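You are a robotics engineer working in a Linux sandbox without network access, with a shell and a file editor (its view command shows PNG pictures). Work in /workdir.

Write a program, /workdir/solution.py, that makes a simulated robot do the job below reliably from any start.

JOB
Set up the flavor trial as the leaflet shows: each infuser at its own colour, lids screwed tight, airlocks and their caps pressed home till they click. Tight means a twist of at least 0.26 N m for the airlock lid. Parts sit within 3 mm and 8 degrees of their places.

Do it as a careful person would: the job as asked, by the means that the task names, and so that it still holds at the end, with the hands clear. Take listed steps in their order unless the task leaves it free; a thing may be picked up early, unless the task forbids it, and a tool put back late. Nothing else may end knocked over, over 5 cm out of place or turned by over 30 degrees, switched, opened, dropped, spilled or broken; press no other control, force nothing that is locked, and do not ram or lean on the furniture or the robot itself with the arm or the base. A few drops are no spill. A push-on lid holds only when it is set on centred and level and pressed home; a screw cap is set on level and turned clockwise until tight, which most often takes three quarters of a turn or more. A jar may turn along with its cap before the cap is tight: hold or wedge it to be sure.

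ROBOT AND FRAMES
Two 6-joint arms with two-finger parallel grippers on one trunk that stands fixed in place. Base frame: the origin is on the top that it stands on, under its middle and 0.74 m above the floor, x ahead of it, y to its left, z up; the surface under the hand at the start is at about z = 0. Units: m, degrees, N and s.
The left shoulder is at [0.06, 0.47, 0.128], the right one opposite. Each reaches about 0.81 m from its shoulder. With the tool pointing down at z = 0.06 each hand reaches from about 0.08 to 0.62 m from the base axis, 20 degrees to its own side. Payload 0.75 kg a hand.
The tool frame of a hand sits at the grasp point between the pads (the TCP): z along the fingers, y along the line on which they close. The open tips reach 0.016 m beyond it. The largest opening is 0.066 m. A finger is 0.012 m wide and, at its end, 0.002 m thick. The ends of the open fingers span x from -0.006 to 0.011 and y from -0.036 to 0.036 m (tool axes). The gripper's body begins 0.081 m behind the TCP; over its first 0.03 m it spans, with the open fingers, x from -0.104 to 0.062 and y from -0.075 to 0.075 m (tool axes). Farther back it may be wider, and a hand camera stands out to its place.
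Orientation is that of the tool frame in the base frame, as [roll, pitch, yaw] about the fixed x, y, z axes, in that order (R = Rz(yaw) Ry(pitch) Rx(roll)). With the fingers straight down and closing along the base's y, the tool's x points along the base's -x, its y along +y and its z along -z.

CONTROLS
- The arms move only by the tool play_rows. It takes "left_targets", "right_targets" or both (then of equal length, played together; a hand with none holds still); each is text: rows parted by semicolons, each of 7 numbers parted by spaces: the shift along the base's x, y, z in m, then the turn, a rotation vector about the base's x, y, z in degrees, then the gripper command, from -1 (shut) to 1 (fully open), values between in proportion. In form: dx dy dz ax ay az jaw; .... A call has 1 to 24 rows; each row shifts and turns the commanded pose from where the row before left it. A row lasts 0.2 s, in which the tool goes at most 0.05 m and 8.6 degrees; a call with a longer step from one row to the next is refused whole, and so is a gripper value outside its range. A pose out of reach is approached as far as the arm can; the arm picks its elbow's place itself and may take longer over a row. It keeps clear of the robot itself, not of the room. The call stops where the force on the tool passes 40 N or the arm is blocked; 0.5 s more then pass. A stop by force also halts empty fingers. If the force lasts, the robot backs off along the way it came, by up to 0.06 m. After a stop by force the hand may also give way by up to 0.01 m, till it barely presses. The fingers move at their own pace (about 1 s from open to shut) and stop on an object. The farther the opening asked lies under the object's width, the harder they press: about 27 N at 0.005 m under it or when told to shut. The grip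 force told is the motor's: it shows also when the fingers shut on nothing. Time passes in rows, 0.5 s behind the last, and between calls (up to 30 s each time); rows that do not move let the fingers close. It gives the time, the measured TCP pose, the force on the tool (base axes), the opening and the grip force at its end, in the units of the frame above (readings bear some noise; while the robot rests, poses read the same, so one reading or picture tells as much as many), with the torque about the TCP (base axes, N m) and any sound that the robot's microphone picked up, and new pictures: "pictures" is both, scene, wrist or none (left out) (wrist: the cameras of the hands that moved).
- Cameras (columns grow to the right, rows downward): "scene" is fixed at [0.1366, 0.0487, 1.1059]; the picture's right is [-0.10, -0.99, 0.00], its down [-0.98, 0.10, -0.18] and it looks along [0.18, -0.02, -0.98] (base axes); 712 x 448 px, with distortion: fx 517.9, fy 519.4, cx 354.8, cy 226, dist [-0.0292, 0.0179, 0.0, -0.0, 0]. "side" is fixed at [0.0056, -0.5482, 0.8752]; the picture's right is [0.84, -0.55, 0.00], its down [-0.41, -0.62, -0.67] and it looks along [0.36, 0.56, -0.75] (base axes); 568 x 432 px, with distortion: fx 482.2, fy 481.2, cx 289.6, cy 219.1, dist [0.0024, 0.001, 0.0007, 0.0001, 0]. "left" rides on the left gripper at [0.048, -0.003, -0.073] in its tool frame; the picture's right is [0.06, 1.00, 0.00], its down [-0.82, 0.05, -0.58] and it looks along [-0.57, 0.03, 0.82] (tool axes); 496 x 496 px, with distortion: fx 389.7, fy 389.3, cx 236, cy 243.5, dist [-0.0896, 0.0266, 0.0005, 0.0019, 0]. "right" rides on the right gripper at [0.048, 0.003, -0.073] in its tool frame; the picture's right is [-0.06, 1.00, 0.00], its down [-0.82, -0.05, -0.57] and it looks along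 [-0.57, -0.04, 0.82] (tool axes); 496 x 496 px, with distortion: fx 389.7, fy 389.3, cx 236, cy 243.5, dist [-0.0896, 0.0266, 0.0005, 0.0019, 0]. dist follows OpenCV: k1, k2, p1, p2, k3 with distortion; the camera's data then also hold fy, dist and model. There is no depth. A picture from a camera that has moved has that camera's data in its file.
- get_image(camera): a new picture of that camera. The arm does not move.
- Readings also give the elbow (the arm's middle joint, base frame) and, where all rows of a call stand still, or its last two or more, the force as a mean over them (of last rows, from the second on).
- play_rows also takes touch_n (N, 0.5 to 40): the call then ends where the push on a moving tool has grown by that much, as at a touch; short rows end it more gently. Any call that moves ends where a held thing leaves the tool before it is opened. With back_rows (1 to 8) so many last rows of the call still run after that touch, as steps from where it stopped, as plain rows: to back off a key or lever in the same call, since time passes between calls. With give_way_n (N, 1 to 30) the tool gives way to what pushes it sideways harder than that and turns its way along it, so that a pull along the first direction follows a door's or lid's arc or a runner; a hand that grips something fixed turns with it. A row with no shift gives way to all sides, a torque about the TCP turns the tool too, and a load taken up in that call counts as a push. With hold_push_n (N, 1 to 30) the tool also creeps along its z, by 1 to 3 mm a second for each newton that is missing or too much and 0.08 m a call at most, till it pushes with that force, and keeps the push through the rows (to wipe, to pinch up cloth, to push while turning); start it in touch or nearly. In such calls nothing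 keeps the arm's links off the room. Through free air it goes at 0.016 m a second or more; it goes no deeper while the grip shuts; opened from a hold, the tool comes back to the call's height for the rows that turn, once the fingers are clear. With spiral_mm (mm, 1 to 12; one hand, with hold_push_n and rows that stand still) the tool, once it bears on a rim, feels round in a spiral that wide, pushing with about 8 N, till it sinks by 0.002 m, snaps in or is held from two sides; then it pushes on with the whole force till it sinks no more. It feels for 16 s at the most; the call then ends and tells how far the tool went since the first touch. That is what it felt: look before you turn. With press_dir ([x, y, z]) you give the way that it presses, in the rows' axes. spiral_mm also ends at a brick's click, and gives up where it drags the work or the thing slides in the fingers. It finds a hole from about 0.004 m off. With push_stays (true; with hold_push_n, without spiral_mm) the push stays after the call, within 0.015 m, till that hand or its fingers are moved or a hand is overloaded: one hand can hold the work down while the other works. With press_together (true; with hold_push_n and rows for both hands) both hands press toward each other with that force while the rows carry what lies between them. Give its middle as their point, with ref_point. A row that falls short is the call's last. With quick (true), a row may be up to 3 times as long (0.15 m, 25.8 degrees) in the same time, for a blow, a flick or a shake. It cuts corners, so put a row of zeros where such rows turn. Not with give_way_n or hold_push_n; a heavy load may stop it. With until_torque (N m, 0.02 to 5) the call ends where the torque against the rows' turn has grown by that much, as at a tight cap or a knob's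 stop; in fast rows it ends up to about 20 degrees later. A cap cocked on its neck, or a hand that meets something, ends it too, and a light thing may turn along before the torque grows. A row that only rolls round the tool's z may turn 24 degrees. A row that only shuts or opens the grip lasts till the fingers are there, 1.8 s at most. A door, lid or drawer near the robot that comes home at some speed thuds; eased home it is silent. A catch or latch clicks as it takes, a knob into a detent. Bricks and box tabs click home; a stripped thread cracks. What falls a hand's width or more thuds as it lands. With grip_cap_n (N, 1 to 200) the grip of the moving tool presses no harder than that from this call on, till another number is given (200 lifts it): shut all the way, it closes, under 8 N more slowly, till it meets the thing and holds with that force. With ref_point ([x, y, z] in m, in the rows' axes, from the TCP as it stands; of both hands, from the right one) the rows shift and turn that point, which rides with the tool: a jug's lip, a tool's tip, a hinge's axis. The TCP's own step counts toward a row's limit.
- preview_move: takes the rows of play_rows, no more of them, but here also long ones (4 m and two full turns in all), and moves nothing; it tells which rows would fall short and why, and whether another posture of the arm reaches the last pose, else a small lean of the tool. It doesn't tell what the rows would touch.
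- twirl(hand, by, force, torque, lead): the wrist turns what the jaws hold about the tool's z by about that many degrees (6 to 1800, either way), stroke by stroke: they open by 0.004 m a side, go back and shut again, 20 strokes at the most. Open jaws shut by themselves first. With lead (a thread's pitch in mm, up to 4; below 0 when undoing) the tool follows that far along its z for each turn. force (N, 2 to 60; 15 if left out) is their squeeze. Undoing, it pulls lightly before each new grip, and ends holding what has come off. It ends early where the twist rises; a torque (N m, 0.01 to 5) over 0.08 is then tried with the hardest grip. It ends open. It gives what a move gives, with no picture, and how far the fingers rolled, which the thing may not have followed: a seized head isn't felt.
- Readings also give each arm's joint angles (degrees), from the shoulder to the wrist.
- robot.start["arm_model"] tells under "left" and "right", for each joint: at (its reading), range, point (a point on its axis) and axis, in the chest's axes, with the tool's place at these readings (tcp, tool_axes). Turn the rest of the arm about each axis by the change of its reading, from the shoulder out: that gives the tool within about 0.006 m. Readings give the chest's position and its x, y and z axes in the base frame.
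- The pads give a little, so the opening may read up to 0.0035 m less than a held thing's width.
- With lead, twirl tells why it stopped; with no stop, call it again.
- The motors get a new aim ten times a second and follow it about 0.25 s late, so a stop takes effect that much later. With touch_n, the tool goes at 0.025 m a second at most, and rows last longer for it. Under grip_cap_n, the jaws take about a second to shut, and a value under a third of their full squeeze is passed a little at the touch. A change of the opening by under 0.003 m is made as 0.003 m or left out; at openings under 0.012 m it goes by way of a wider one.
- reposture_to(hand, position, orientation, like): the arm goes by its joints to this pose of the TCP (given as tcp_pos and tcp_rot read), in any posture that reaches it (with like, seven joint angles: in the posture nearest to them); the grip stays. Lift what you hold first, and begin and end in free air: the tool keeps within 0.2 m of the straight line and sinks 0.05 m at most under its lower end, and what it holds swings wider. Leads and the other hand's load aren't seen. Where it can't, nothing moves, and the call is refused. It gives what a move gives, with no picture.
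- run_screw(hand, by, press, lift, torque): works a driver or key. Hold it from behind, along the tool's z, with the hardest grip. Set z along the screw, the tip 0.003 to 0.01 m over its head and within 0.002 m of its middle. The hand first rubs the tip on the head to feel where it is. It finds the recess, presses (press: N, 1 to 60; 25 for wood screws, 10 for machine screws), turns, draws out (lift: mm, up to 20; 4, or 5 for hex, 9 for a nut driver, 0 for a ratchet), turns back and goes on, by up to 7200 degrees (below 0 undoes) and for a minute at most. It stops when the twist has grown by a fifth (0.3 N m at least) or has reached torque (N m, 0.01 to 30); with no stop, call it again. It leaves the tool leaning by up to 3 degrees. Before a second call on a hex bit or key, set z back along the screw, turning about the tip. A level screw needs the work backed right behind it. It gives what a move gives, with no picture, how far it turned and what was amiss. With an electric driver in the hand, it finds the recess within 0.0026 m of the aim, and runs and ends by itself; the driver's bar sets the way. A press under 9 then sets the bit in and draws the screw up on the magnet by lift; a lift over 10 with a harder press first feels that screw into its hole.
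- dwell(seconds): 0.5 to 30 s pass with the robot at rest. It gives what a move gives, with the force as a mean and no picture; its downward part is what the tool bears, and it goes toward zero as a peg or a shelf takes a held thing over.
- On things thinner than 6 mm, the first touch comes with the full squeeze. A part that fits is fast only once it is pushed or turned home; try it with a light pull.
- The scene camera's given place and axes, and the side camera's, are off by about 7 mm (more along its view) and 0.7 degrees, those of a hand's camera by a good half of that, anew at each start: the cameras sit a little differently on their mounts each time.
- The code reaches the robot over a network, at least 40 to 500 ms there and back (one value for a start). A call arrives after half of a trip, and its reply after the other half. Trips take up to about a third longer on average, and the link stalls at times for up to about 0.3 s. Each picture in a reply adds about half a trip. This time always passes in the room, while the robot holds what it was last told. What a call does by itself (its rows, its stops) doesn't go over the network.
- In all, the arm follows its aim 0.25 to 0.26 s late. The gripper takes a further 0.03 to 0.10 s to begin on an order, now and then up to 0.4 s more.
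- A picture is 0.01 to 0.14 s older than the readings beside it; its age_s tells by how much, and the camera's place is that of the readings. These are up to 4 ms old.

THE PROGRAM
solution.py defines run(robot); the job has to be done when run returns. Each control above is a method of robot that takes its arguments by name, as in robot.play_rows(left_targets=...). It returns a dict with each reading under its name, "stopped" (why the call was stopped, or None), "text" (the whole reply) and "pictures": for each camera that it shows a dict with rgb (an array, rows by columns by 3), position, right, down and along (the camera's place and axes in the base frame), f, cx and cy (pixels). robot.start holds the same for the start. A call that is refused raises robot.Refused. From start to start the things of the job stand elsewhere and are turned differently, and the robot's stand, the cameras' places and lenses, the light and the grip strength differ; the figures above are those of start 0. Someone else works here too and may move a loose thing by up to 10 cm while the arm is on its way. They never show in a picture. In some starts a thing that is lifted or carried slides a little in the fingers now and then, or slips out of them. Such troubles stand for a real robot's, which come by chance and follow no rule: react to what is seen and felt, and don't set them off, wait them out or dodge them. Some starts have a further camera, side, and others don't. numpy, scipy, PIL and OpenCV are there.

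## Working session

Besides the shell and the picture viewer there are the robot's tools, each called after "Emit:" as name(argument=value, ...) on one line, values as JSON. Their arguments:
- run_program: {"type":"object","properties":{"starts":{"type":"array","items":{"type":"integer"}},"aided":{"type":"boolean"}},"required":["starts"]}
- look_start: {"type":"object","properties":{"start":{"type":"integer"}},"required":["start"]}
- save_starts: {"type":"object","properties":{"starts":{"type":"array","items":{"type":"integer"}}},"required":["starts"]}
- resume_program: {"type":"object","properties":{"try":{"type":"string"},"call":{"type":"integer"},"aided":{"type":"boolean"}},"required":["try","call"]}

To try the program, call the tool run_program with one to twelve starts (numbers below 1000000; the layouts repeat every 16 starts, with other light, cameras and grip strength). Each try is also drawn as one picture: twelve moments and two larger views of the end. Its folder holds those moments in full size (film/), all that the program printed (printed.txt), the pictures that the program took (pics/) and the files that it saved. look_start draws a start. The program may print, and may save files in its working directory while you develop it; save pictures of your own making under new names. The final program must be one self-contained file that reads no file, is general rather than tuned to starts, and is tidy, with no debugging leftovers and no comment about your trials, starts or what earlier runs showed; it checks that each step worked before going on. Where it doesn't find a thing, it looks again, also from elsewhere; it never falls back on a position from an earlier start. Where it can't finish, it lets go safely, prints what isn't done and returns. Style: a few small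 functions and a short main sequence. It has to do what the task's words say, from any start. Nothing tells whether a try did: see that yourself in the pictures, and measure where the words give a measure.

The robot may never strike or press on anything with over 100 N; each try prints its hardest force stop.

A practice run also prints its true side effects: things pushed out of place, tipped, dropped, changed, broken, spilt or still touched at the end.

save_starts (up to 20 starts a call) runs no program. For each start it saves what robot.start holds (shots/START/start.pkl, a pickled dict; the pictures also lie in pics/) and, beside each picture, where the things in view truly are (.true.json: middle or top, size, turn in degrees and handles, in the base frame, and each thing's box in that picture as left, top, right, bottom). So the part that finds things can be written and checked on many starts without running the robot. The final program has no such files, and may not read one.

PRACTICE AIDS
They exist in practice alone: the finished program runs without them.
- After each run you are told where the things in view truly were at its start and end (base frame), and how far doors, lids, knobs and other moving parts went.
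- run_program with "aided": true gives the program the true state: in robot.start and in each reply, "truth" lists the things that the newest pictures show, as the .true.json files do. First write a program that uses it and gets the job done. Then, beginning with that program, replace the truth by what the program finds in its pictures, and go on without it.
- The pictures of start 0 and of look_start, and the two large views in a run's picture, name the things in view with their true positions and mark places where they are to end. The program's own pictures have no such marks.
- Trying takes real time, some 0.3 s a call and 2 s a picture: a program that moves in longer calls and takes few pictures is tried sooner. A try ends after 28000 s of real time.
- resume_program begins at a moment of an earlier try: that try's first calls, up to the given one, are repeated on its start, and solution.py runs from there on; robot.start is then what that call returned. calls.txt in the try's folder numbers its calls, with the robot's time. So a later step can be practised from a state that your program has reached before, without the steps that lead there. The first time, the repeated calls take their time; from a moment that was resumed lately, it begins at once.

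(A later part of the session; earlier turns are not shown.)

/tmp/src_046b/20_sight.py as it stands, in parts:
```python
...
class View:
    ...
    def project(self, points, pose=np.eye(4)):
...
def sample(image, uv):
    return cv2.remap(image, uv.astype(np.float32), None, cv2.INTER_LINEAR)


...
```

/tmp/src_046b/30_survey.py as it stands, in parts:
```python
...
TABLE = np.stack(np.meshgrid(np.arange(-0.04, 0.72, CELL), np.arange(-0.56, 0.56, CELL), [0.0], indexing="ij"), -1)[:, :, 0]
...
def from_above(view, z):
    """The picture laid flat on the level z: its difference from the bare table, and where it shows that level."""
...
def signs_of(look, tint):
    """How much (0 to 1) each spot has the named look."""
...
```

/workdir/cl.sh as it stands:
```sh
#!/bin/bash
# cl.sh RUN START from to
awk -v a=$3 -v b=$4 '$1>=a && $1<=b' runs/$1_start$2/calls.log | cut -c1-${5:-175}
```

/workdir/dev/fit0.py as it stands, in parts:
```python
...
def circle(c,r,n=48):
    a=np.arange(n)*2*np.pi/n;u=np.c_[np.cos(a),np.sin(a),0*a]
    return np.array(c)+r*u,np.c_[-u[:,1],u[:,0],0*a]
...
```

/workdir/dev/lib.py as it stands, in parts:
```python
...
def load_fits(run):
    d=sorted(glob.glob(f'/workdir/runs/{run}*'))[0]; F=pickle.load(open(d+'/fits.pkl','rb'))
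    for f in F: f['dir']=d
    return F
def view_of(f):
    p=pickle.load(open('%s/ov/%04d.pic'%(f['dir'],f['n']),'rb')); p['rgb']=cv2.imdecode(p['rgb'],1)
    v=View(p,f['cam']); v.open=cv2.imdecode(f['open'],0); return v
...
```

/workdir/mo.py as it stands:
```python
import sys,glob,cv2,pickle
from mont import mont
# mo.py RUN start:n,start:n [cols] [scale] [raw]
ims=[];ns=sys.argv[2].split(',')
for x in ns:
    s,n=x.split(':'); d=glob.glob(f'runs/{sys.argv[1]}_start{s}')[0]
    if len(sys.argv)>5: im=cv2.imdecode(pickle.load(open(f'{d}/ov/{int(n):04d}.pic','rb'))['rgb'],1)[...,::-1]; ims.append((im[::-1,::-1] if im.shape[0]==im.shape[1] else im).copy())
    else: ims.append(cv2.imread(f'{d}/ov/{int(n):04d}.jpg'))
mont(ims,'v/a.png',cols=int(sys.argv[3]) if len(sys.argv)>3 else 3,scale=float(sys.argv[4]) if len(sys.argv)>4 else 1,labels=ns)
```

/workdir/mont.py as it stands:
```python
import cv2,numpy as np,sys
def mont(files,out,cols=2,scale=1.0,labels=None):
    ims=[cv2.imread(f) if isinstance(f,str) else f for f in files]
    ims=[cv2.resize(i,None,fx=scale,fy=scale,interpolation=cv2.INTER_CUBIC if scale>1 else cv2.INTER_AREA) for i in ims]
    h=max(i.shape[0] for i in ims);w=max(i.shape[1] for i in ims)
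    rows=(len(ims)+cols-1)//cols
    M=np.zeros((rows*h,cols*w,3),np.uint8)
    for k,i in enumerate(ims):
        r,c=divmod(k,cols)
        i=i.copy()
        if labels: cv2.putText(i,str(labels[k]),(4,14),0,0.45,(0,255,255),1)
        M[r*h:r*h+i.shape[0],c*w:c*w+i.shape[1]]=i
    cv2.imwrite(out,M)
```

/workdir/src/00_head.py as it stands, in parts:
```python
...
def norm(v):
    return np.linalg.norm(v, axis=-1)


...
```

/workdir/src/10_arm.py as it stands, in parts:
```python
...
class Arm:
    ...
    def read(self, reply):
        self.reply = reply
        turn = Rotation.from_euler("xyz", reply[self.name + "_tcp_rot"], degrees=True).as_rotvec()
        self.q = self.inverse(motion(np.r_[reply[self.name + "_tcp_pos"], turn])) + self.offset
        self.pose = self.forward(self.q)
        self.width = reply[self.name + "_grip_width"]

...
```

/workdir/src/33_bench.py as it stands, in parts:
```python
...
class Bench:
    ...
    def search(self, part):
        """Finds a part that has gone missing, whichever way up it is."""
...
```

```bash
cd /workdir && ls runs/047_start81/ov | tr '\n' ' ' | cut -c1-2000; grep -n " cap " runs/047_start81/dev.txt | head -20 | cut -c1-200
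```

```text
0006.jpg 0006.pic 0010.jpg 0010.pic 0013.jpg 0013.pic 0016.jpg 0016.pic 0019.jpg 0019.pic 0022.jpg 0022.pic 0025.jpg 0025.pic 0028.jpg 0028.pic 0035.jpg 0035.pic 0038.jpg 0038.pic 0041.jpg 0041.pic 0044.jpg 0044.pic 0047.jpg 0047.pic 0050.jpg 0050.pic 0053.jpg 0053.pic 0057.jpg 0057.pic 0061.jpg 0061.pic 0067.jpg 0067.pic 0073.jpg 0073.pic 0076.jpg 0076.pic 0079.jpg 0079.pic 0085.jpg 0085.pic 0088.jpg 0088.pic 0093.jpg 0093.pic 0103.jpg 0103.pic 0105.jpg 0105.pic 0116.jpg 0116.pic 0118.jpg 0118.pic 0127.jpg 0127.pic 0129.jpg 0129.pic 0140.jpg 0140.pic 0142.jpg 0142.pic 0152.jpg 0152.pic 0154.jpg 0154.pic 0164.jpg 0164.pic 0166.jpg 0166.pic 0182.jpg 0182.pic 0186.jpg 0186.pic 0189.jpg 0189.pic 0192.jpg 0192.pic 0197.jpg 0197.pic 0207.jpg 0207.pic 0209.jpg 0209.pic 0224.jpg 0224.pic 0228.jpg 0228.pic 0231.jpg 0231.pic 0234.jpg 0234.pic 0241.jpg 0241.pic 0252.jpg 0252.pic 0254.jpg 0254.pic 0265.jpg 0265.pic 0267.jpg 0267.pic 0282.jpg 0282.pic 0286.jpg 0286.pic 0290.jpg 0290.pic 0296.jpg 0296.pic 0301.jpg 0301.pic 0317.jpg 0317.pic 0321.jpg 0321.pic 0324.jpg 0324.pic 0327.jpg 0327.pic 0332.jpg 0332.pic 0347.jpg 0347.pic 0351.jpg 0351.pic 0354.jpg 0354.pic 0357.jpg 0357.pic 0363.jpg 0363.pic 0378.jpg 0378.pic 0382.jpg 0382.pic 0389.jpg 0389.pic 0393.jpg 0393.pic 0398.jpg 0398.pic 0407.jpg 0407.pic 0411.jpg 0411.pic 0413.jpg 0413.pic 0420.jpg 0420.pic 0435.jpg 0435.pic 0440.jpg 0440.pic 0454.jpg 0454.pic 0459.jpg 0459.pic 0473.jpg 0473.pic 0481.jpg 0481.pic 0486.jpg 0486.pic 0491.jpg 0491.pic 0501.jpg 0501.pic 0505.jpg 0505.pic 0507.jpg 0507.pic 0510.jpg 0510.pic 0523.jpg 0523.pic 0528.jpg 0528.pic 0543.jpg 0543.pic 0548.jpg 0548.pic 0560.jpg 0560.pic 0565.jpg 0565.pic 0571.jpg 0571.pic 0576.jpg 0576.pic 0587.jpg 0587.pic 0591.jpg 0591.pic 0593.jpg 0593.pic 0600.jpg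 0600.pic 0615.jpg 0615.pic 0620.jpg 0620.pic 0636.jpg 0636.pic 0641.jpg 0641.pic 0655.jpg 0655.pic 0659.jpg 0659.pic 0663.jpg 0663.pic 0669.jpg 0669.pic 0680.jpg 0680.pic 0684.jpg 0684.pic 0687.jpg 0687.pic 07
8:[6] spot -> airlock cap 0.99 [178.  36.]
9:[6] spot -> airlock cap 0.99 [122. 116.]
10:[6] spot -> airlock cap 0.32 [ 398. -390.]
44:[57] spot -> airlock cap 0.99 [168.  22.]
45:[57] spot -> airlock cap 0.99 [112. 102.]
46:[57] spot -> airlock cap 0.33 [ 388. -404.]
78:[79]   fit <genexpr> cap 0.47/1.00 moved [-7.5 -2.8 -0.5] tilt 85.1
79:[79]   fit <genexpr> cap 0.45/1.00 moved [-7.3 -2.8 -0.6] tilt 85.2
80:[79]   fit inspect cap 0.48/1.00 moved [ 0.1  0.  -0.1] tilt 84.8
528:[948]   fit refine cap 0.47/0.77 moved [-5.6  1.8 -0.7] tilt 95.3
568:[1027] === advance airlock cap t 1646
569:[1027] pick_up airlock cap left slot 1 tilt -12 head -80 open 58 cost 2.2 turn True at [168.   22.    5.6]
570:[1034]   fit examine cap 0.75/1.00 moved [-1.7 -0.2  2.9] tilt 0.0
571:[1037]   fit examine cap 0.72/1.00 moved [-0.1 -0.  -1. ] tilt 0.1
572:[1037]   fit examine cap 0.39/1.00 moved [ 0.1 -0.5 -2.8] tilt 180.0
574:[1039] pick_up -> airlock cap left slot 1 tilt -12 head -80 open 58 cost 1.2 turn True at [166.2  21.7   7.6] F [0.4 2.4 4.3] Mz -0.06 w 40.6 g 18 grasp off [2.1 0.  8.9]
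575:[1043]   fit see_held cap 0.75/0.78 moved [-0.9  0.6 -2.1] tilt 1.1
580:[1053]   fit see_held cap 0.82/0.77 moved [ 0.4 -0.5  0.7] tilt 4.6
581:[1055]   fit see_held cap 0.76/0.78 moved [-0.2 -0.2 -0.2] tilt 0.3
583:[1062]   fit see_held cap 0.82/0.74 moved [ 0.5 -0.5  0.8] tilt 5.0
```

```bash
cd /workdir && python3 mo.py 047 81:57,81:79,81:1133,81:1159,81:783,81:795,81:802,81:884 4 0.8
```

```text
(no output)
```

View /workdir/v/a.png

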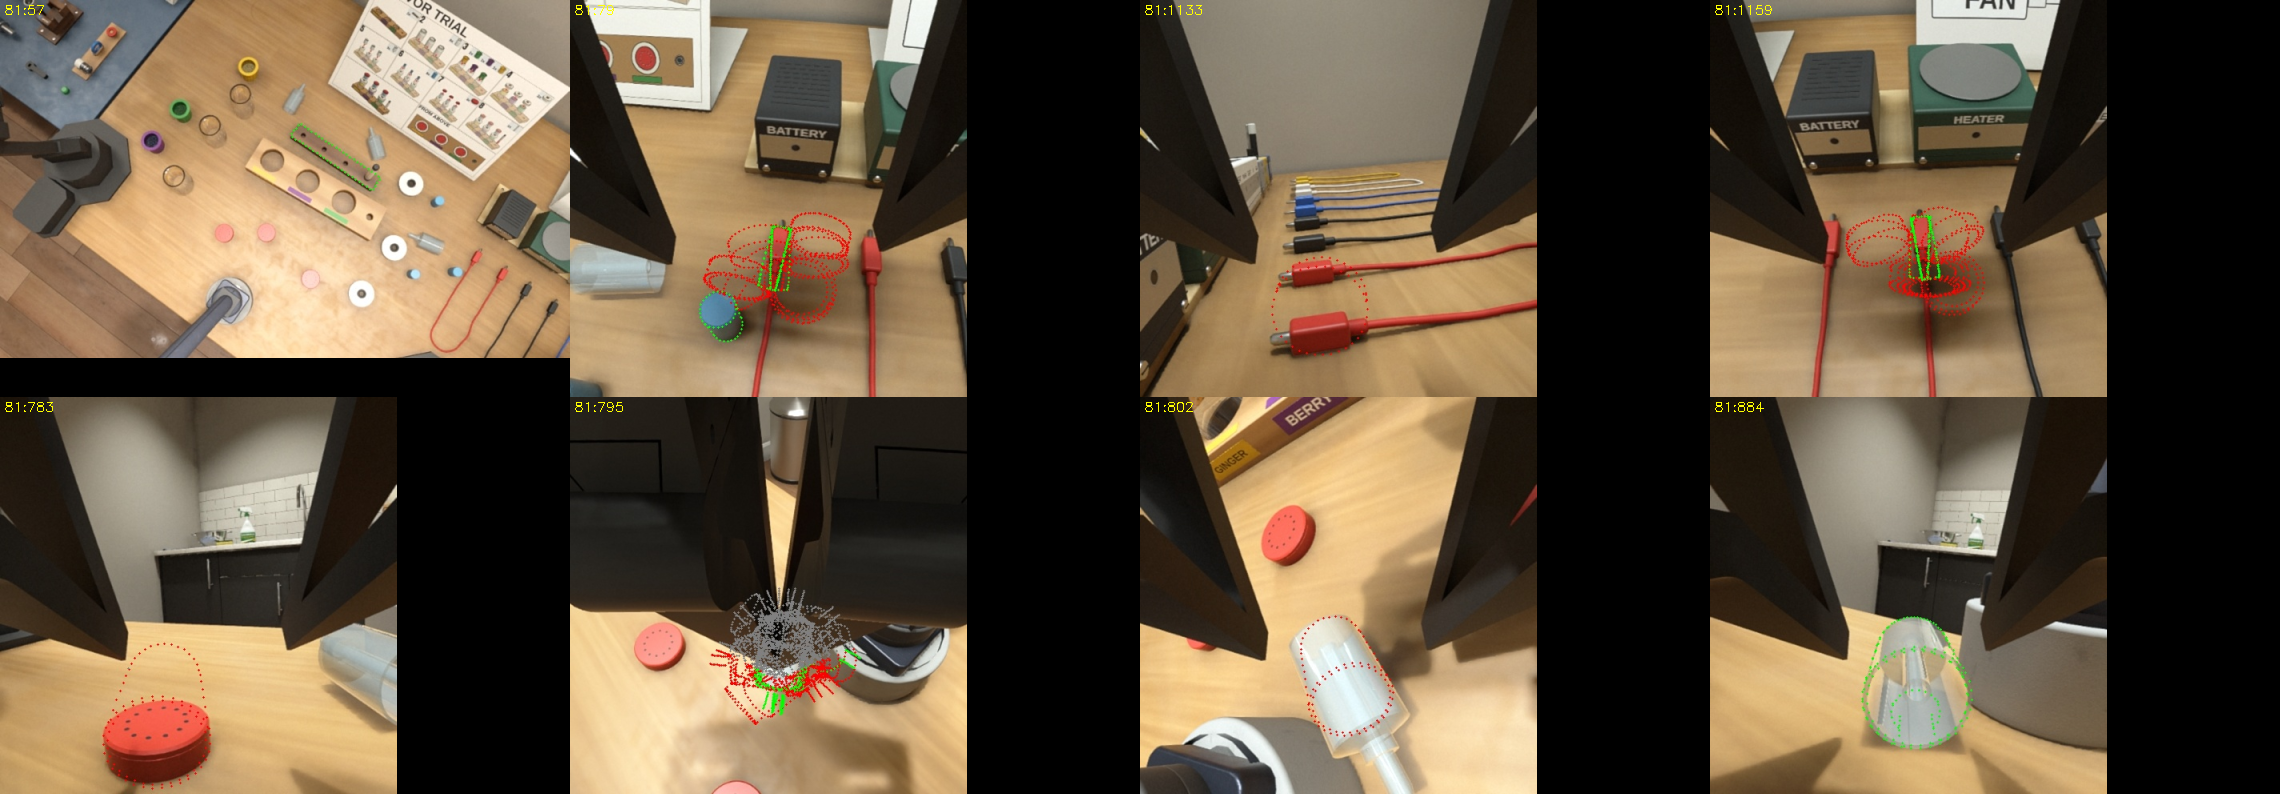

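```bash
cd /workdir && for d in runs/04[067]_*; do echo -n "${d#runs/} "; grep "spot ->" $d/dev.txt | awk -F'[][]' '{print $2, $3}' | awk '{n=$1; if(n>=40 && n<70 && (f==0||f==n)){f=n; printf "%s%d ", substr($(NF-1),1,1), $NF*100}}'; echo; done
```

```text
040_start48 r79 l98 l97 l94 c98 c97 c68 i68 i68 i76 b91 b90 b69 b99 b99 b82 j80 j76 j75 
040_start49 r66 l98 l97 l96 c99 c67 c31 i65 i75 i74 b93 b87 b85 b96 b90 b86 j72 j69 j67 
040_start52 r62 l99 l99 l98 c97 c96 c96 i55 i70 i68 b92 b89 b85 b96 b80 b78 j77 j72 j72 
040_start53 r63 l92 l90 l86 c98 c97 c75 i50 i74 i61 b90 b90 b82 b81 b78 b71 j75 j70 j70 
040_start54 r69 l97 l95 l92 c99 c99 c98 i62 i81 i79 b91 b89 b81 b99 b94 b89 j72 j70 j65 
040_start57 r62 l99 l98 l94 c98 c97 c96 i64 i71 i72 b94 b88 b86 b100 b98 b85 j76 j74 j73 
040_start58 r62 l96 l94 l90 c98 c97 c97 i53 i67 i67 b95 b91 b82 b99 b98 b92 j69 j67 j62 
040_start60 r68 l98 l96 l92 c99 c99 c98 i69 i71 i70 b97 b93 b89 b97 b97 b97 j67 j64 j43 
046_start65 r65 l100 l99 l99 c99 c97 c97 i64 i72 i71 b90 b87 b84 b98 b96 b93 j77 j73 j71 
046_start67 r76 l100 l98 l94 c85 c60 c48 i54 i71 i76 b90 b76 b73 b78 b75 b73 j82 j78 j74 
046_start68 r67 l99 l97 l93 c99 c96 c82 i65 i78 i77 b93 b91 b89 b87 b52 b47 j67 j57 j31 
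046_start69 r62 l97 l97 l94 c99 c97 c96 i50 i67 i64 b96 b94 b71 b98 b96 b81 j85 j81 j76 
046_start71 r80 l100 l99 l99 c98 c96 c95 i70 i81 i80 b95 b88 b40 b94 b89 b85 j62 j60 j56 
046_start72 r70 l99 l98 l98 c99 c97 c97 i64 i83 i78 b88 b82 b77 b98 b98 b86 j73 j72 j71 
046_start75 r75 l99 l99 l99 c100 c99 c99 i62 i77 i81 b97 b87 b66 b99 b95 b90 j74 j71 j46 
046_start77 r57 l99 l99 l99 c97 c97 c96 i55 i68 i69 b96 b91 b86 b99 b98 b93 j78 j76 j68 
046_start78 r69 l96 l94 l91 c98 c95 c95 i59 i67 i63 b86 b86 b84 b96 b91 b88 j76 j72 j36 
046_start79 r83 l98 l95 l91 c97 c68 c67 i64 i77 i79 b95 b90 b81 b99 b99 b62 j64 j61 j56 
047_start81 r64 l99 l98 l95 c99 c99 c33 i64 i72 i70 b92 b87 b85 b99 b91 b89 j70 j69 j66 
047_start82 r73 l98 l95 l92 c98 c96 c85 i56 i73 i72 b91 b84 b82 b85 b84 b74 j71 j64 j61 
047_start84 r70 l97 l95 l90 c98 c98 c97 i56 i81 i72 b93 b92 b86 b99 b98 b95 j79 j60 j60 
047_start85 r56 l99 l98 l98 c97 c96 c96 i59 i72 i66 b97 b94 b72 b97 b92 b79 j72 j67 j65 
047_start86 r69 l100 l98 l98 c98 c97 c96 i75 i85 i81 b96 b85 b80 b97 b94 b89 j72 j70 j63 
047_start90 r73 l98 l98 l97 c98 c98 c98 i66 i82 i76 b95 b91 b74 b97 b95 b91 j72 j72 j72 
047_start91 r78 l96 l95 l95 c99 c98 c98 i56 i77 i78 b94 b84 b62 b98 b98 b88 j67 j67 j61 
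047_start92 r66 l99 l95 l86 c98 c93 c78 i51 i67 i66 b97 b95 b89 b93 b92 b89 j68 j66 j64 
047_start93 r59 l99 l99 l99 c97 c96 c84 i60 i73 i74 b96 b91 b86 b99 b94 b90 j74 j71 j68 
047_start94 r66 l95 l94 l89 c98 c95 c95 i49 i64 i62 b82 b81 b78 b93 b93 b86 j84 j77 j26 
```

```bash
cd /workdir && grep -n "MISHAP\|===\|pick_up\|set_down" runs/047_start82/dev.txt | sed -n '14,45p' | cut -c1-200; awk '/advance lid/{f=1} f' runs/047_start82/dev.txt | head -50 | cut -c1-250
```

```text
121:[205] pick_up infuser left slot 1 tilt -12 head -30 open 64 cost 1.9 turn True at [372.  278.   23.5]
123:[211] !!! MISHAP the infuser is not where it was
124:[211] === recover
129:[217] === advance infuser t 380
134:[221] pick_up infuser left slot 0 tilt 0 head -10 open 64 cost 1.0 turn True at [522.  300.   23.5]
139:[233] pick_up -> infuser left slot 0 tilt 0 head -10 open 64 cost 0.1 turn True at [520.7 305.2  20.8] F [-6.3  1.5  1.4] Mz 0.00 w 44.1 g 18 grasp off [ 1.1  0.  -1.4]
146:[253] === advance infuser t 426
147:[253] pick_up infuser left slot 1 tilt -12 head 24 open 64 cost 2.0 turn True at [351.5 206.1  23.6]
152:[261] pick_up -> infuser left slot 1 tilt -12 head 24 open 64 cost 1.2 turn True at [351.4 206.7  23. ] F [ 3.7 -1.3  5.9] Mz -0.07 w 43.2 g 17 grasp off [ 0.7  0.  -3.2]
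159:[284] === advance infuser t 460
160:[284] pick_up infuser left slot 2 tilt -24 head -20 open 64 cost 2.9 turn True at [384.  378.   23.5]
165:[292] pick_up -> infuser left slot 2 tilt -24 head -20 open 64 cost 2.1 turn True at [384.2 384.2  21.9] F [2.6 0.5 3.5] Mz -0.05 w 44.7 g 17 grasp off [ 1.3  0.  -0.6]
172:[316] === advance lid t 500
173:[316] pick_up lid right slot 1 tilt 12 head 50 open 66 cost 2.1 turn True at [ 226. -244.   11.]
178:[330] pick_up -> lid right slot 1 tilt 12 head 50 open 66 cost 0.6 turn True at [ 222.2 -245.    12.1] F [-0.9 -0.2  3.7] Mz -0.10 w 55.1 g 17 grasp off [0.8 0.  9. ]
186:[349] === advance lid t 546
189:[356] !!! MISHAP the lid did not stay in its place
190:[356] === recover
195:[362] === advance lid t 572
201:[366] pick_up lid right slot 1 tilt 12 head 50 open 66 cost 2.1 turn True at [ 360. -230.   11.]
206:[378] pick_up -> lid right slot 1 tilt 12 head 50 open 66 cost 0.5 turn True at [ 357.5 -231.6   11.7] F [1.  0.2 5.8] Mz 0.01 w 55.4 g 18 grasp off [1.5 0.  7.3]
210:[381] !!! MISHAP the infuser is not seen in its place
211:[381] === recover
212:[381] set_down lid
218:[395] === advance lid t 632
219:[395] pick_up lid left slot 1 tilt -12 head -70 open 66 cost 2.0 turn True at [180.  60.  11.]
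224:[406] pick_up -> lid left slot 1 tilt -12 head -70 open 66 cost 1.2 turn True at [177.7  60.5  12.3] F [ 1.  -2.2  5.3] Mz -0.11 w 55.4 g 17 grasp off [3.5 0.  8.3]
228:[409] !!! MISHAP the infuser is not seen in its place
229:[409] === recover
230:[409] set_down lid
236:[422] === advance lid t 682
237:[422] pick_up lid left slot 1 tilt -12 head -70 open 66 cost 2.0 turn True at [160. 120.  11.]
[316] === advance lid t 500
[316] pick_up lid right slot 1 tilt 12 head 50 open 66 cost 2.1 turn True at [ 226. -244.   11.]
[323]   fit examine lid 0.68/1.00 moved [-4.1 -1.1  1.1] tilt 0.0 | err [ 1.9 -0.1  1.1] tilt 0
[328]   fit examine lid 0.63/1.00 moved [ 0.3  0.1 -0. ] tilt 0.1 | err [ 2.2 -0.   1.1] tilt 0
[328]   fit examine lid 0.40/1.00 moved [ 0.   0.  -4.9] tilt 180.0 | err [ 2.2  0.  -3.8] tilt 0
[329] reach_in -> [ 1.4  1.4 -1.7] F [1.6 0.2 2.7] Mz 0.01 w 66.0 g 0
[330] pick_up -> lid right slot 1 tilt 12 head 50 open 66 cost 0.6 turn True at [ 222.2 -245.    12.1] F [-0.9 -0.2  3.7] Mz -0.10 w 55.1 g 17 grasp off [0.8 0.  9. ]
[333]   fit see_held lid 0.62/0.88 moved [-0.2 -0.2  0.3] tilt 1.5 | err [ 2.6 -0.3  1.1] tilt 2
[333]   fit see_place holder 0.69/0.15 moved [ 0.6 -1.2  0.1] tilt 0.0 | err [2.1 0.3 0.1] tilt 0
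[333]   fit see_place infuser 0.76/0.75 moved [-0.9  0.3 -0.3] tilt 0.2 | err [ 2.5 -0.4 -0.2] tilt 0
[342] lower -> None s(1.8,1.4,5.0) s(0.1,-0.5,-2.2) s(-0.2,-1.2,-6.0) s(-0.6,0.0,-3.4) 108(-1.7,0.1,-0.9|1) 104(-1.4,0.6,0.7|4) 101(-0.7,0.4,2.0|8) 97(-0.1,0.7,5.4|11)
[343]   fit see_held lid 0.61/0.88 moved [-0.2 -0.2  0.2] tilt 0.3 | err [ 2.2 -0.8  1. ] tilt 0
[347]   fit come_off_lid lid 0.21/0.97 moved [-1.7 -5.8 -3.1] tilt 6.4 | err [2.6 0.4 4.6] tilt 21
[349]   fit check_seat lid 0.45/1.00 moved [-4.5 -5.6  1.3] tilt 4.2 | err [ 1.9 -0.9 -1.8] tilt 21
[349] === advance lid t 546
[349] screw_down lid slot 1
[356]   fit check_seat lid 0.32/1.00 moved [-3.5 -2.9  1. ] tilt 2.1 | err [ 3.8  1.5 -2. ] tilt 21
[356] !!! MISHAP the lid did not stay in its place
[356] === recover
[362]   fit check_holder holder 0.54/0.37 moved [ 0.6  1.  -0.4] tilt 0.0 | err [ 2.7  1.3 -0.4] tilt 0
[362]   fit check_holder holder 0.54/0.37 moved [ 0.7  1.2 -0.4] tilt 0.0 | err [ 2.8  1.5 -0.4] tilt 0
[362] spot -> holder 0.33 [332.  -8.]
[362]   fit check_holder holder 0.42/1.00 moved [ 1.1 -0.9 -0.6] tilt 0.0 | err [ 3.1  1.1 -0.6] tilt 0
[362] === advance lid t 572
[363] spot -> lid 0.00 [ -32. -194.]
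[363] spot -> lid 0.00 [ -50.8 -194.3] fallen
[363] spot -> lid 0.03 [ 448. -514.]
[363] spot -> lid 0.32 [690.5 248.5] fallen
[366]   fit inspect lid 0.53/1.00 moved [ 0.1 -1.7  0.3] tilt 75.2
[366] pick_up lid right slot 1 tilt 12 head 50 open 66 cost 2.1 turn True at [ 360. -230.   11.]
[371]   fit examine lid 0.71/1.00 moved [-2.3 -1.6  1. ] tilt 0.0 | err [ 2.7 -0.6  1. ] tilt 0
[376]   fit examine lid 0.67/1.00 moved [-0.1 -0.  -0.3] tilt 0.1 | err [ 2.5 -0.6  0.7] tilt 0
[376]   fit examine lid 0.43/1.00 moved [ 0.   0.  -4.9] tilt 179.9 | err [ 2.6 -0.6 -4.2] tilt 0
[377] reach_in -> [1.3 0.3 0.2] F [0.6 0.9 4. ] Mz -0.05 w 66.0 g 0
[378] pick_up -> lid right slot 1 tilt 12 head 50 open 66 cost 0.5 turn True at [ 357.5 -231.6   11.7] F [1.  0.2 5.8] Mz 0.01 w 55.4 g 18 grasp off [1.5 0.  7.3]
[381]   fit see_held lid 0.58/0.88 moved [0.1 0.1 0.2] tilt 0.2 | err [ 2.5 -0.7  0.5] tilt 1
[381]   fit see_place holder 0.74/0.15 moved [-0.  -0.7 -0.1] tilt 0.0 | err [ 2.1 -0.4 -0.1] tilt 0
[381]   fit see_place infuser 0.16/0.79 moved [-0.6  5.   0.5] tilt 3.1 | err [1.7 4.7 0.4] tilt 0
[381] !!! MISHAP the infuser is not seen in its place
[381] === recover
[381] set_down lid
[384]   fit see_held lid 0.67/0.87 moved [-0.  -0.1  0. ] tilt 0.3 | err [ 2.8 -0.   1.1] tilt 1
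[395]   fit check_holder holder 0.54/0.37 moved [ 0.7  1.6 -0.4] tilt 0.0 | err [ 2.8  1.2 -0.4] tilt 0
[395]   fit check_holder holder 0.54/0.37 moved [ 0.7  2.1 -0.4] tilt 0.0 | err [ 2.7  1.6 -0.4] tilt 0
[395] spot -> holder 0.33 [332.  -8.]
[395]   fit check_holder holder 0.42/1.00 moved [ 1.1 -1.  -0.6] tilt 0.0 | err [ 3.1  1.  -0.6] tilt 0
[395] === advance lid t 632
[395] pick_up lid left slot 1 tilt -12 head -70 open 66 cost 2.0 turn True at [180.  60.  11.]
[399]   fit examine lid 0.77/1.00 moved [-2.4  0.8  1.5] tilt 0.0 | err [ 2.6 -0.2  1.5] tilt 0
[404]   fit examine lid 0.68/1.00 moved [ 0.1 -0.3 -0.1] tilt 0.0 | err [ 2.7 -0.5  1.3] tilt 0
```

```bash
cd /workdir && ./cl.sh 047 82 338 356 220; python3 mo.py 047 82:343,82:347,82:349,82:356,82:381,82:366 3 0.9
```

```text
338 r settle<line_up [332.   12.8 127.4] F [4.9 7.1 2.9] w 54.5 lid[332, 14, 119]/0/-78 inf[333, 14, 83]/0/-120 jar[333, 13, 56]/0/141
339 r lower<feel_in [330.9  12.9 126.4] F [-0.9 -2.7  0.7] w 54.5 lid[331, 14, 118]/0/-78 inf[333, 14, 83]/0/-120 jar[333, 13, 56]/0/141
340 r lower<feel_in [331.3  13.4 124.5] F [3.9 5.  4.3] w 54.5 lid[332, 14, 116]/0/-78 inf[333, 14, 83]/0/-120 jar[333, 13, 56]/0/141
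341 r lower<feel_in [332.   13.2 122.3] F [5.4 7.3 7.5] w 54.5 lid[332, 14, 114]/1/-78 inf[333, 14, 83]/0/-120 jar[333, 13, 56]/0/141
342 r lower<feel_in [332.6  13.5 122.2] F [ 4.1  6.6 11.3] w 54.5 lid[333, 15, 113]/0/-78 inf[333, 14, 83]/0/-120 jar[334, 13, 56]/0/142
344 r let_go<put_in [332.   14.2 125.2] F [-3.6 -7.3 -3.6] w 54.5 lid[332, 15, 116]/0/-78 inf[333, 14, 83]/0/-119 jar[333, 13, 56]/0/142
345 r grip<let_go [331.3  16.  125.3] F [ 3.2  5.9 -1. ] w 66.0 lid[329, 9, 109]/21/-84 inf[334, 13, 83]/0/-121 jar[334, 13, 56]/0/142
346 r come_off_lid<let_go [330.7  14.5 121.9] F [5.5 7.  1.6] w 66.0 lid[329, 9, 109]/21/-84 inf[334, 13, 83]/0/-121 jar[334, 13, 56]/0/142
348 r let_go<put_in [321.8   6.9 172.9] F [ 0.2  0.1 -5.6] w 66.0 lid[329, 9, 109]/21/-84 inf[334, 13, 83]/0/-121 jar[334, 13, 56]/0/142
350 r park<travel [ 386.5 -545.6  346. ] F [ 8.8 -0.8  7.4] w 66.0
351 r park<travel [ 245.  -647.1  337. ] F [ 5.8 -3.4  6. ] w 66.0
352 r anchor<park [ 243.6 -646.5  335.6] F [ 5.2 -4.   6.4] w 66.0
353 l travel<stand_over [401.   95.8 203.1] F [-11.   10.7  -4.9] w 63.8
354 l travel<stand_over [332.4  11.8 166. ] F [-10.   15.5  -5.2] w 63.8 lid[329, 9, 109]/21/-84 inf[334, 13, 83]/0/-121 jar[334, 13, 56]/0/142
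355 l travel<stand_over [337.1  17.4 156.9] F [ 11.2 -17.6   2.6] w 63.8 lid[329, 9, 109]/21/-84 inf[334, 13, 83]/0/-121 jar[334, 13, 56]/0/142
```

View /workdir/v/a.png

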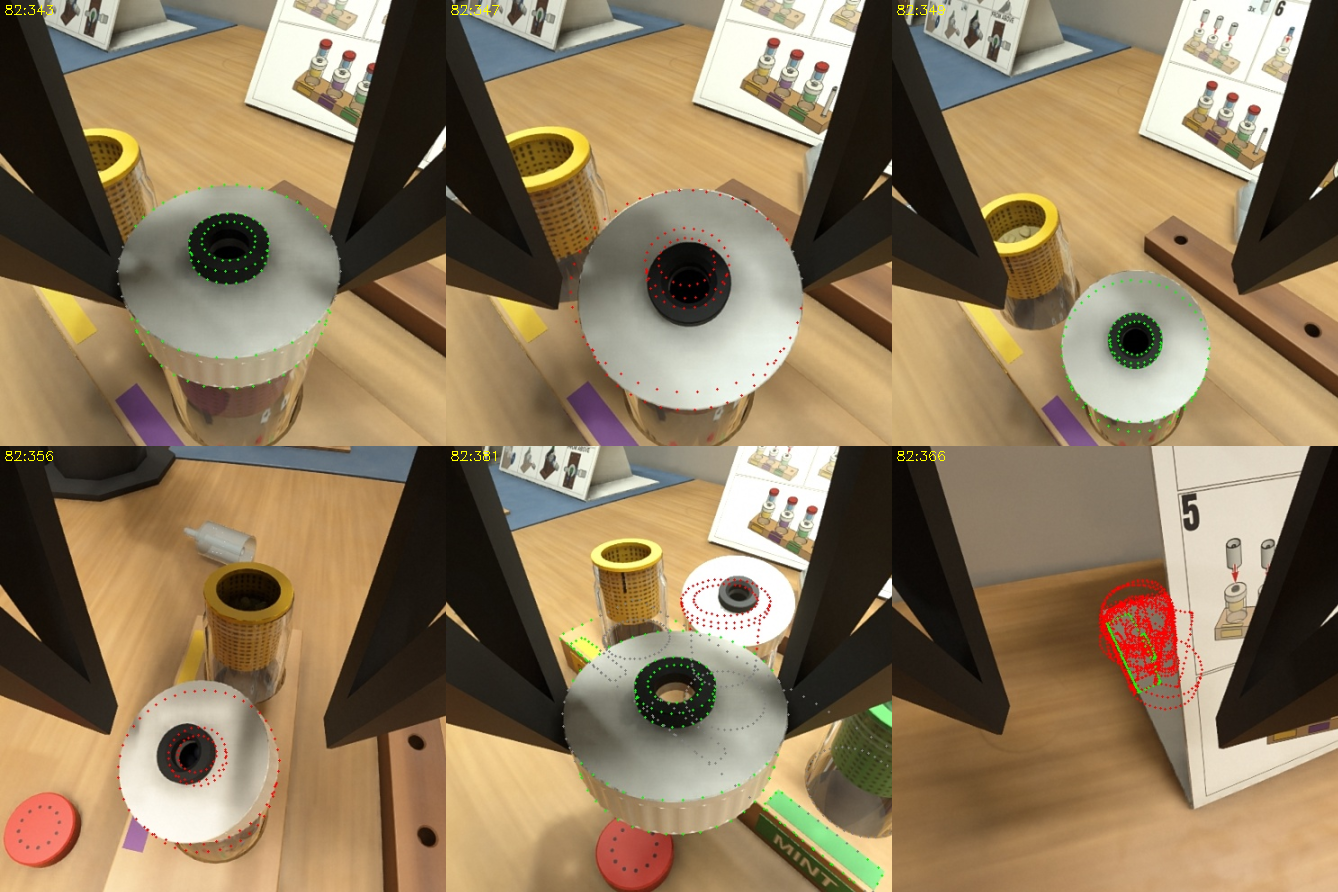

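```bash
cd /workdir && cat > dev/t55.py <<'E'
import glob,re,sys,numpy as np
np.set_printoptions(suppress=True,precision=1,linewidth=200)
A={}
for d in sorted(glob.glob('runs/%s_*'%sys.argv[1])):
    L=[(l.split()[2],np.array(re.search(r'\[(.*?)\]',l)[1].split(),float),float(re.search(r' w ([\d.]+)',l)[1])) for l in open(d+'/calls.log')]
    for a,b,c in zip(L,L[1:],L[2:]):
        if b[0].startswith('let_go<') and c[0].startswith('grip<let_go'):
            k=b[0][7:]+' '+min(((52,'jar'),(44,'inf'),(55,'lid'),(34.5,'body'),(19.5,'bell'),(40.7,'cap'),(13,'th')),key=lambda x:abs(x[0]-a[2]))[1]
            A.setdefault(k,[]).append([b[1][2]-a[1][2],np.hypot(*(b[1]-a[1])[:2]),c[1][2]-b[1][2],np.hypot(*(c[1]-b[1])[:2])])
for k,O in sorted(A.items()): O=np.array(O); print('%-18s'%k,len(O),'ease dz',np.percentile(O[:,0],[0,50,90,100]),'dxy',np.percentile(O[:,1],[50,90,100]),'open dz',np.percentile(O[:,2],[0,50,100]),'dxy',np.percentile(O[:,3],[50,90,100]))
E
python3 dev/t55.py 047; cat > /tmp/t.py <<'E'
exec(open('/workdir/dev/lib.py').read())
np.set_printoptions(precision=2)
I=[]
for run,n,pts in (('047_start81',57,[(.168,.022),(.112,.102),(.11,-.13)]),('040_start49',0,[(.168,.022),(.112,.102),(.11,-.13)]),('046_start67',0,None)):
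    F=load_fits(run); f=[f for f in F if f['kind']=='rack' and f['who']=='survey'][-1]; v=view_of(f); v.open[4:-4,4:-4]=1; tint,seen=from_above(v,.009)
    s=signs_of('red',tint); red=cv2.blur(np.float32(tint[...,0]-tint[...,1]),(11,11))
    for k in range(5):
        i=np.unravel_index(red.argmax(),red.shape); print(run,TABLE[i][:2],np.median(tint[i[0]-5:i[0]+6,i[1]-5:i[1]+6].reshape(-1,3),0),v.rgb[tuple(v.project(TABLE[i][None]+[0,0,.009])[0].astype(int)[::-1])]); cv2.circle(red,(int(i[1]),int(i[0])),25,0,-1)
    I.append(v.rgb[...,::-1])
E
timeout 100 python3 /tmp/t.py
```

```text
free_hands th      1 ease dz [-0.1 -0.1 -0.1 -0.1] dxy [0.1 0.1 0.1] open dz [0. 0. 0.] dxy [0.4 0.4 0.4]
put_in bell        27 ease dz [-3.2  0.   1.5  4.1] dxy [0.7 1.2 1.6] open dz [-1.8  0.   2. ] dxy [0.9 1.7 2.5]
put_in body        27 ease dz [-2.1 -0.5  0.1  0.3] dxy [0.3 0.7 1.3] open dz [-3.  -0.8  0.4] dxy [0.5 1.5 2.1]
put_in cap         27 ease dz [-1.4  0.2  1.4  3.1] dxy [0.5 1.2 1.6] open dz [-1.1  0.1  2.7] dxy [0.7 1.7 2. ]
put_in inf         29 ease dz [-1.6 -0.1  3.2  5.2] dxy [0.6 1.3 1.7] open dz [-1.7  0.2  1.7] dxy [1.  2.  5.8]
put_in jar         30 ease dz [-1.5  0.   0.2  3.6] dxy [0.2 0.6 1. ] open dz [-1.9 -0.   2.1] dxy [1.  1.6 2.1]
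put_in lid         28 ease dz [-0.7  0.1  2.3  6.7] dxy [0.3 0.9 1.4] open dz [-1.5  0.   2. ] dxy [0.7 1.4 3. ]
put_in th          8 ease dz [0.  0.6 1.3 1.4] dxy [0.3 0.5 0.7] open dz [0.3 0.5 0.9] dxy [0.6 1.3 2.1]
screw_down lid     81 ease dz [-0.2  0.3  2.   5.1] dxy [0.3 0.8 1.3] open dz [-2.   0.4  3.1] dxy [0.9 1.7 2.3]
set_down bell      1 ease dz [0.4 0.4 0.4 0.4] dxy [0.5 0.5 0.5] open dz [0.2 0.2 0.2] dxy [0.2 0.2 0.2]
set_down body      6 ease dz [-0.2 -0.   0.3  0.5] dxy [0.9 1.9 2.2] open dz [-0.3 -0.1  0.3] dxy [0.9 1.4 1.6]
set_down lid       9 ease dz [-0.2  0.1  0.5  0.7] dxy [0.6 1.2 1.8] open dz [-0.3  0.1  1.2] dxy [1.  2.3 2.3]
047_start81 [0.19 0.35] [ 0.26 -0.71 -0.19] [151  92 146]
047_start81 [ 0.59 -0.25] [ 0.53 -0.16 -0.14] [181  60  48]
047_start81 [ 0.59 -0.14] [ 0.55 -0.13 -0.16] [178  58  47]
047_start81 [ 0.59 -0.2 ] [ 0.54 -0.15 -0.15] [182  59  49]
047_start81 [ 0.39 -0.47] [ 0.58 -0.12 -0.05] [236 100  90]
040_start49 [0.2  0.38] [ 0.19 -0.77 -0.28] [43 16 37]
040_start49 [ 0.59 -0.2 ] [ 0.55 -0.15 -0.15] [178  51  37]
040_start49 [ 0.59 -0.14] [ 0.58 -0.13 -0.16] [187  58  43]
040_start49 [ 0.58 -0.25] [ 0.55 -0.17 -0.14] [182  56  42]
040_start49 [ 0.39 -0.47] [ 0.6  -0.13 -0.06] [244  93  76]
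046_start67 [0.22 0.39] [ 0.2  -0.76 -0.32] [36 12 43]
046_start67 [ 0.58 -0.26] [ 0.61 -0.17 -0.13] [208  65  56]
046_start67 [ 0.58 -0.2 ] [ 0.63 -0.15 -0.14] [210  69  61]
046_start67 [ 0.58 -0.15] [ 0.63 -0.14 -0.14] [212  67  55]
046_start67 [ 0.39 -0.48] [ 0.61 -0.14 -0.07] [255 107  97]
```

```bash
cd /workdir && cat > dev/t56.py <<'E'
exec(open('/workdir/dev/lib.py').read())
np.set_printoptions(precision=2)
# true places by layout, from close examines of untouched parts
P={}
for d in sorted(glob.glob('runs/04[067]_*')):
    s=int(d.split('start')[1]); F=load_fits(d[5:]); sv=[f for f in F if f['kind']=='rack' and f['who']=='survey']
    if not sv: continue
    import os
    v=view_of(sv[-1]); v.open[4:-4,4:-4]=1; tint,seen=from_above(v,.009); o=[]
    caps=[f['pose'][:2,3] for f in F if f['kind']=='airlock cap' and f['who']=='examine' and f['match']>.55 and f['pose'][2,2]>.9]
    P.setdefault(s%16,[]).extend(caps)
for d in sorted(glob.glob('runs/04[067]_*')):
    s=int(d.split('start')[1]); F=load_fits(d[5:]); sv=[f for f in F if f['kind']=='rack' and f['who']=='survey']
    v=view_of(sv[-1]); v.open[4:-4,4:-4]=1; tint,seen=from_above(v,.009); U=[]
    for c in P[s%16]:
        if all(norm(c-u)>.02 for u in U): U.append(c)
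    for c in U:
        m=norm(TABLE[...,:2]-c)<.012; t=np.median(tint[m],0); rgb=np.median(sample(v.rgb,v.project(TABLE[m]+[0,0,.009])[None])[0],0)
        if .03<norm(t)<.3: print(s,c,t,rgb,'sign %.2f'%signs_of('red',tint)[m].mean(), 'wood',np.median(sample(v.rgb,v.project(TABLE[abs(norm(TABLE[...,:2]-c)-.035)<.003])[None])[0],0))
E
timeout 400 python3 dev/t56.py
```

```text
48 [ 0.24 -0.17] [ 0.06 -0.16  0.02] [251. 207. 199.] sign 0.67 wood [240. 214. 177.]
49 [0.17 0.02] [ 0.06 -0.19  0.01] [255. 194. 174.] sign 0.47 wood [255. 206. 153.]
49 [0.11 0.1 ] [ 0.16 -0.19 -0.01] [254. 177. 155.] sign 1.00 wood [254. 208. 150.]
54 [ 0.16 -0.  ] [ 0.15 -0.19  0.03] [245. 165. 149.] sign 1.00 wood [215. 170. 127.]
54 [ 0.27 -0.02] [ 0.23 -0.18  0.02] [240. 148. 131.] sign 1.00 wood [207. 161. 116.]
60 [0.11 0.  ] [ 0.21 -0.18  0.01] [246. 165. 159.] sign 1.00 wood [216. 180. 145.]
60 [ 0.14 -0.08] [ 0.18 -0.17  0.02] [246. 173. 168.] sign 1.00 wood [220. 186. 152.]
67 [0.12 0.04] [ 0.08 -0.17  0.  ] [254. 221. 210.] sign 0.91 wood [255. 247. 200.]
67 [ 0.12 -0.2 ] [ 0.05 -0.17  0.01] [254. 229. 220.] sign 0.43 wood [254. 244. 198.]
67 [ 0.18 -0.05] [ 0.04 -0.17  0.01] [255. 219. 211.] sign 0.21 wood [254. 234. 187.]
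68 [0.22 0.04] [ 0.11 -0.16  0.01] [255. 198. 188.] sign 1.00 wood [239. 207. 165.]
68 [0.22 0.13] [ 0.23 -0.18 -0.01] [253. 170. 160.] sign 1.00 wood [238. 204. 160.]
68 [ 0.24 -0.04] [ 0.08 -0.15  0.02] [255. 206. 196.] sign 0.89 wood [242. 213. 172.]
69 [0.1  0.03] [ 0.22 -0.19 -0.02] [254. 173. 159.] sign 1.00 wood [249. 211. 159.]
69 [ 0.15 -0.05] [ 0.1  -0.19  0.  ] [255. 201. 189.] sign 0.99 wood [254. 222. 175.]
71 [0.18 0.02] [ 0.18 -0.18  0.02] [253. 172. 161.] sign 1.00 wood [224. 184. 142.]
72 [ 0.13 -0.01] [ 0.17 -0.18  0.03] [249. 171. 154.] sign 1.00 wood [218. 178. 134.]
75 [0.18 0.02] [ 0.19 -0.17  0.03] [242. 166. 164.] sign 1.00 wood [210. 175. 145.]
75 [ 0.11 -0.06] [ 0.11 -0.16  0.04] [245. 183. 182.] sign 1.00 wood [215. 181. 153.]
77 [ 0.1  -0.14] [ 0.14 -0.18  0.02] [253. 186. 175.] sign 1.00 wood [230. 196. 154.]
79 [ 0.11 -0.22] [ 0.07 -0.14  0.02] [224. 189. 182.] sign 0.75 wood [212. 191. 158.]
79 [0.15 0.07] [ 0.22 -0.17 -0.01] [217.  151.5 142. ] sign 1.00 wood [205. 180. 141.]
79 [ 0.16 -0.04] [ 0.07 -0.15  0.03] [221. 184. 176.] sign 0.71 wood [206. 181. 145.]
81 [0.17 0.02] [ 0.14 -0.18  0.  ] [255. 185. 174.] sign 1.00 wood [244. 205. 160.]
85 [0.1  0.03] [ 0.19 -0.18 -0.01] [233. 168. 162.] sign 1.00 wood [221. 193. 154.]
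85 [ 0.15 -0.05] [ 0.12 -0.18  0.01] [233. 180. 174.] sign 1.00 wood [220. 194. 157.]
86 [ 0.16 -0.  ] [ 0.15 -0.18  0.02] [241. 173. 165.] sign 1.00 wood [216.5 181.5 144. ]
86 [ 0.27 -0.02] [ 0.16 -0.17  0.03] [238. 168. 160.] sign 1.00 wood [206. 170. 133.]
90 [0.15 0.07] [ 0.13 -0.18  0.02] [227. 164. 155.] sign 1.00 wood [208. 172. 136.]
90 [ 0.25 -0.05] [ 0.15 -0.17  0.02] [225. 157. 148.] sign 1.00 wood [205. 168. 132.]
91 [ 0.11 -0.06] [ 0.11 -0.18  0.03] [255. 180. 168.] sign 1.00 wood [232. 184. 144.]
92 [0.11 0.  ] [ 0.07 -0.16  0.01] [255.  214.  206.5] sign 0.78 wood [249. 225. 184.]
92 [ 0.14 -0.08] [ 0.1  -0.16 -0.  ] [254. 209. 201.] sign 1.00 wood [254. 231. 189.]
93 [ 0.13 -0.07] [ 0.18 -0.19 -0.02] [254. 175. 161.] sign 1.00 wood [250. 210. 159.]
93 [ 0.1  -0.14] [ 0.07 -0.17  0.01] [255. 202. 188.] sign 0.79 wood [251. 214. 168.]
```

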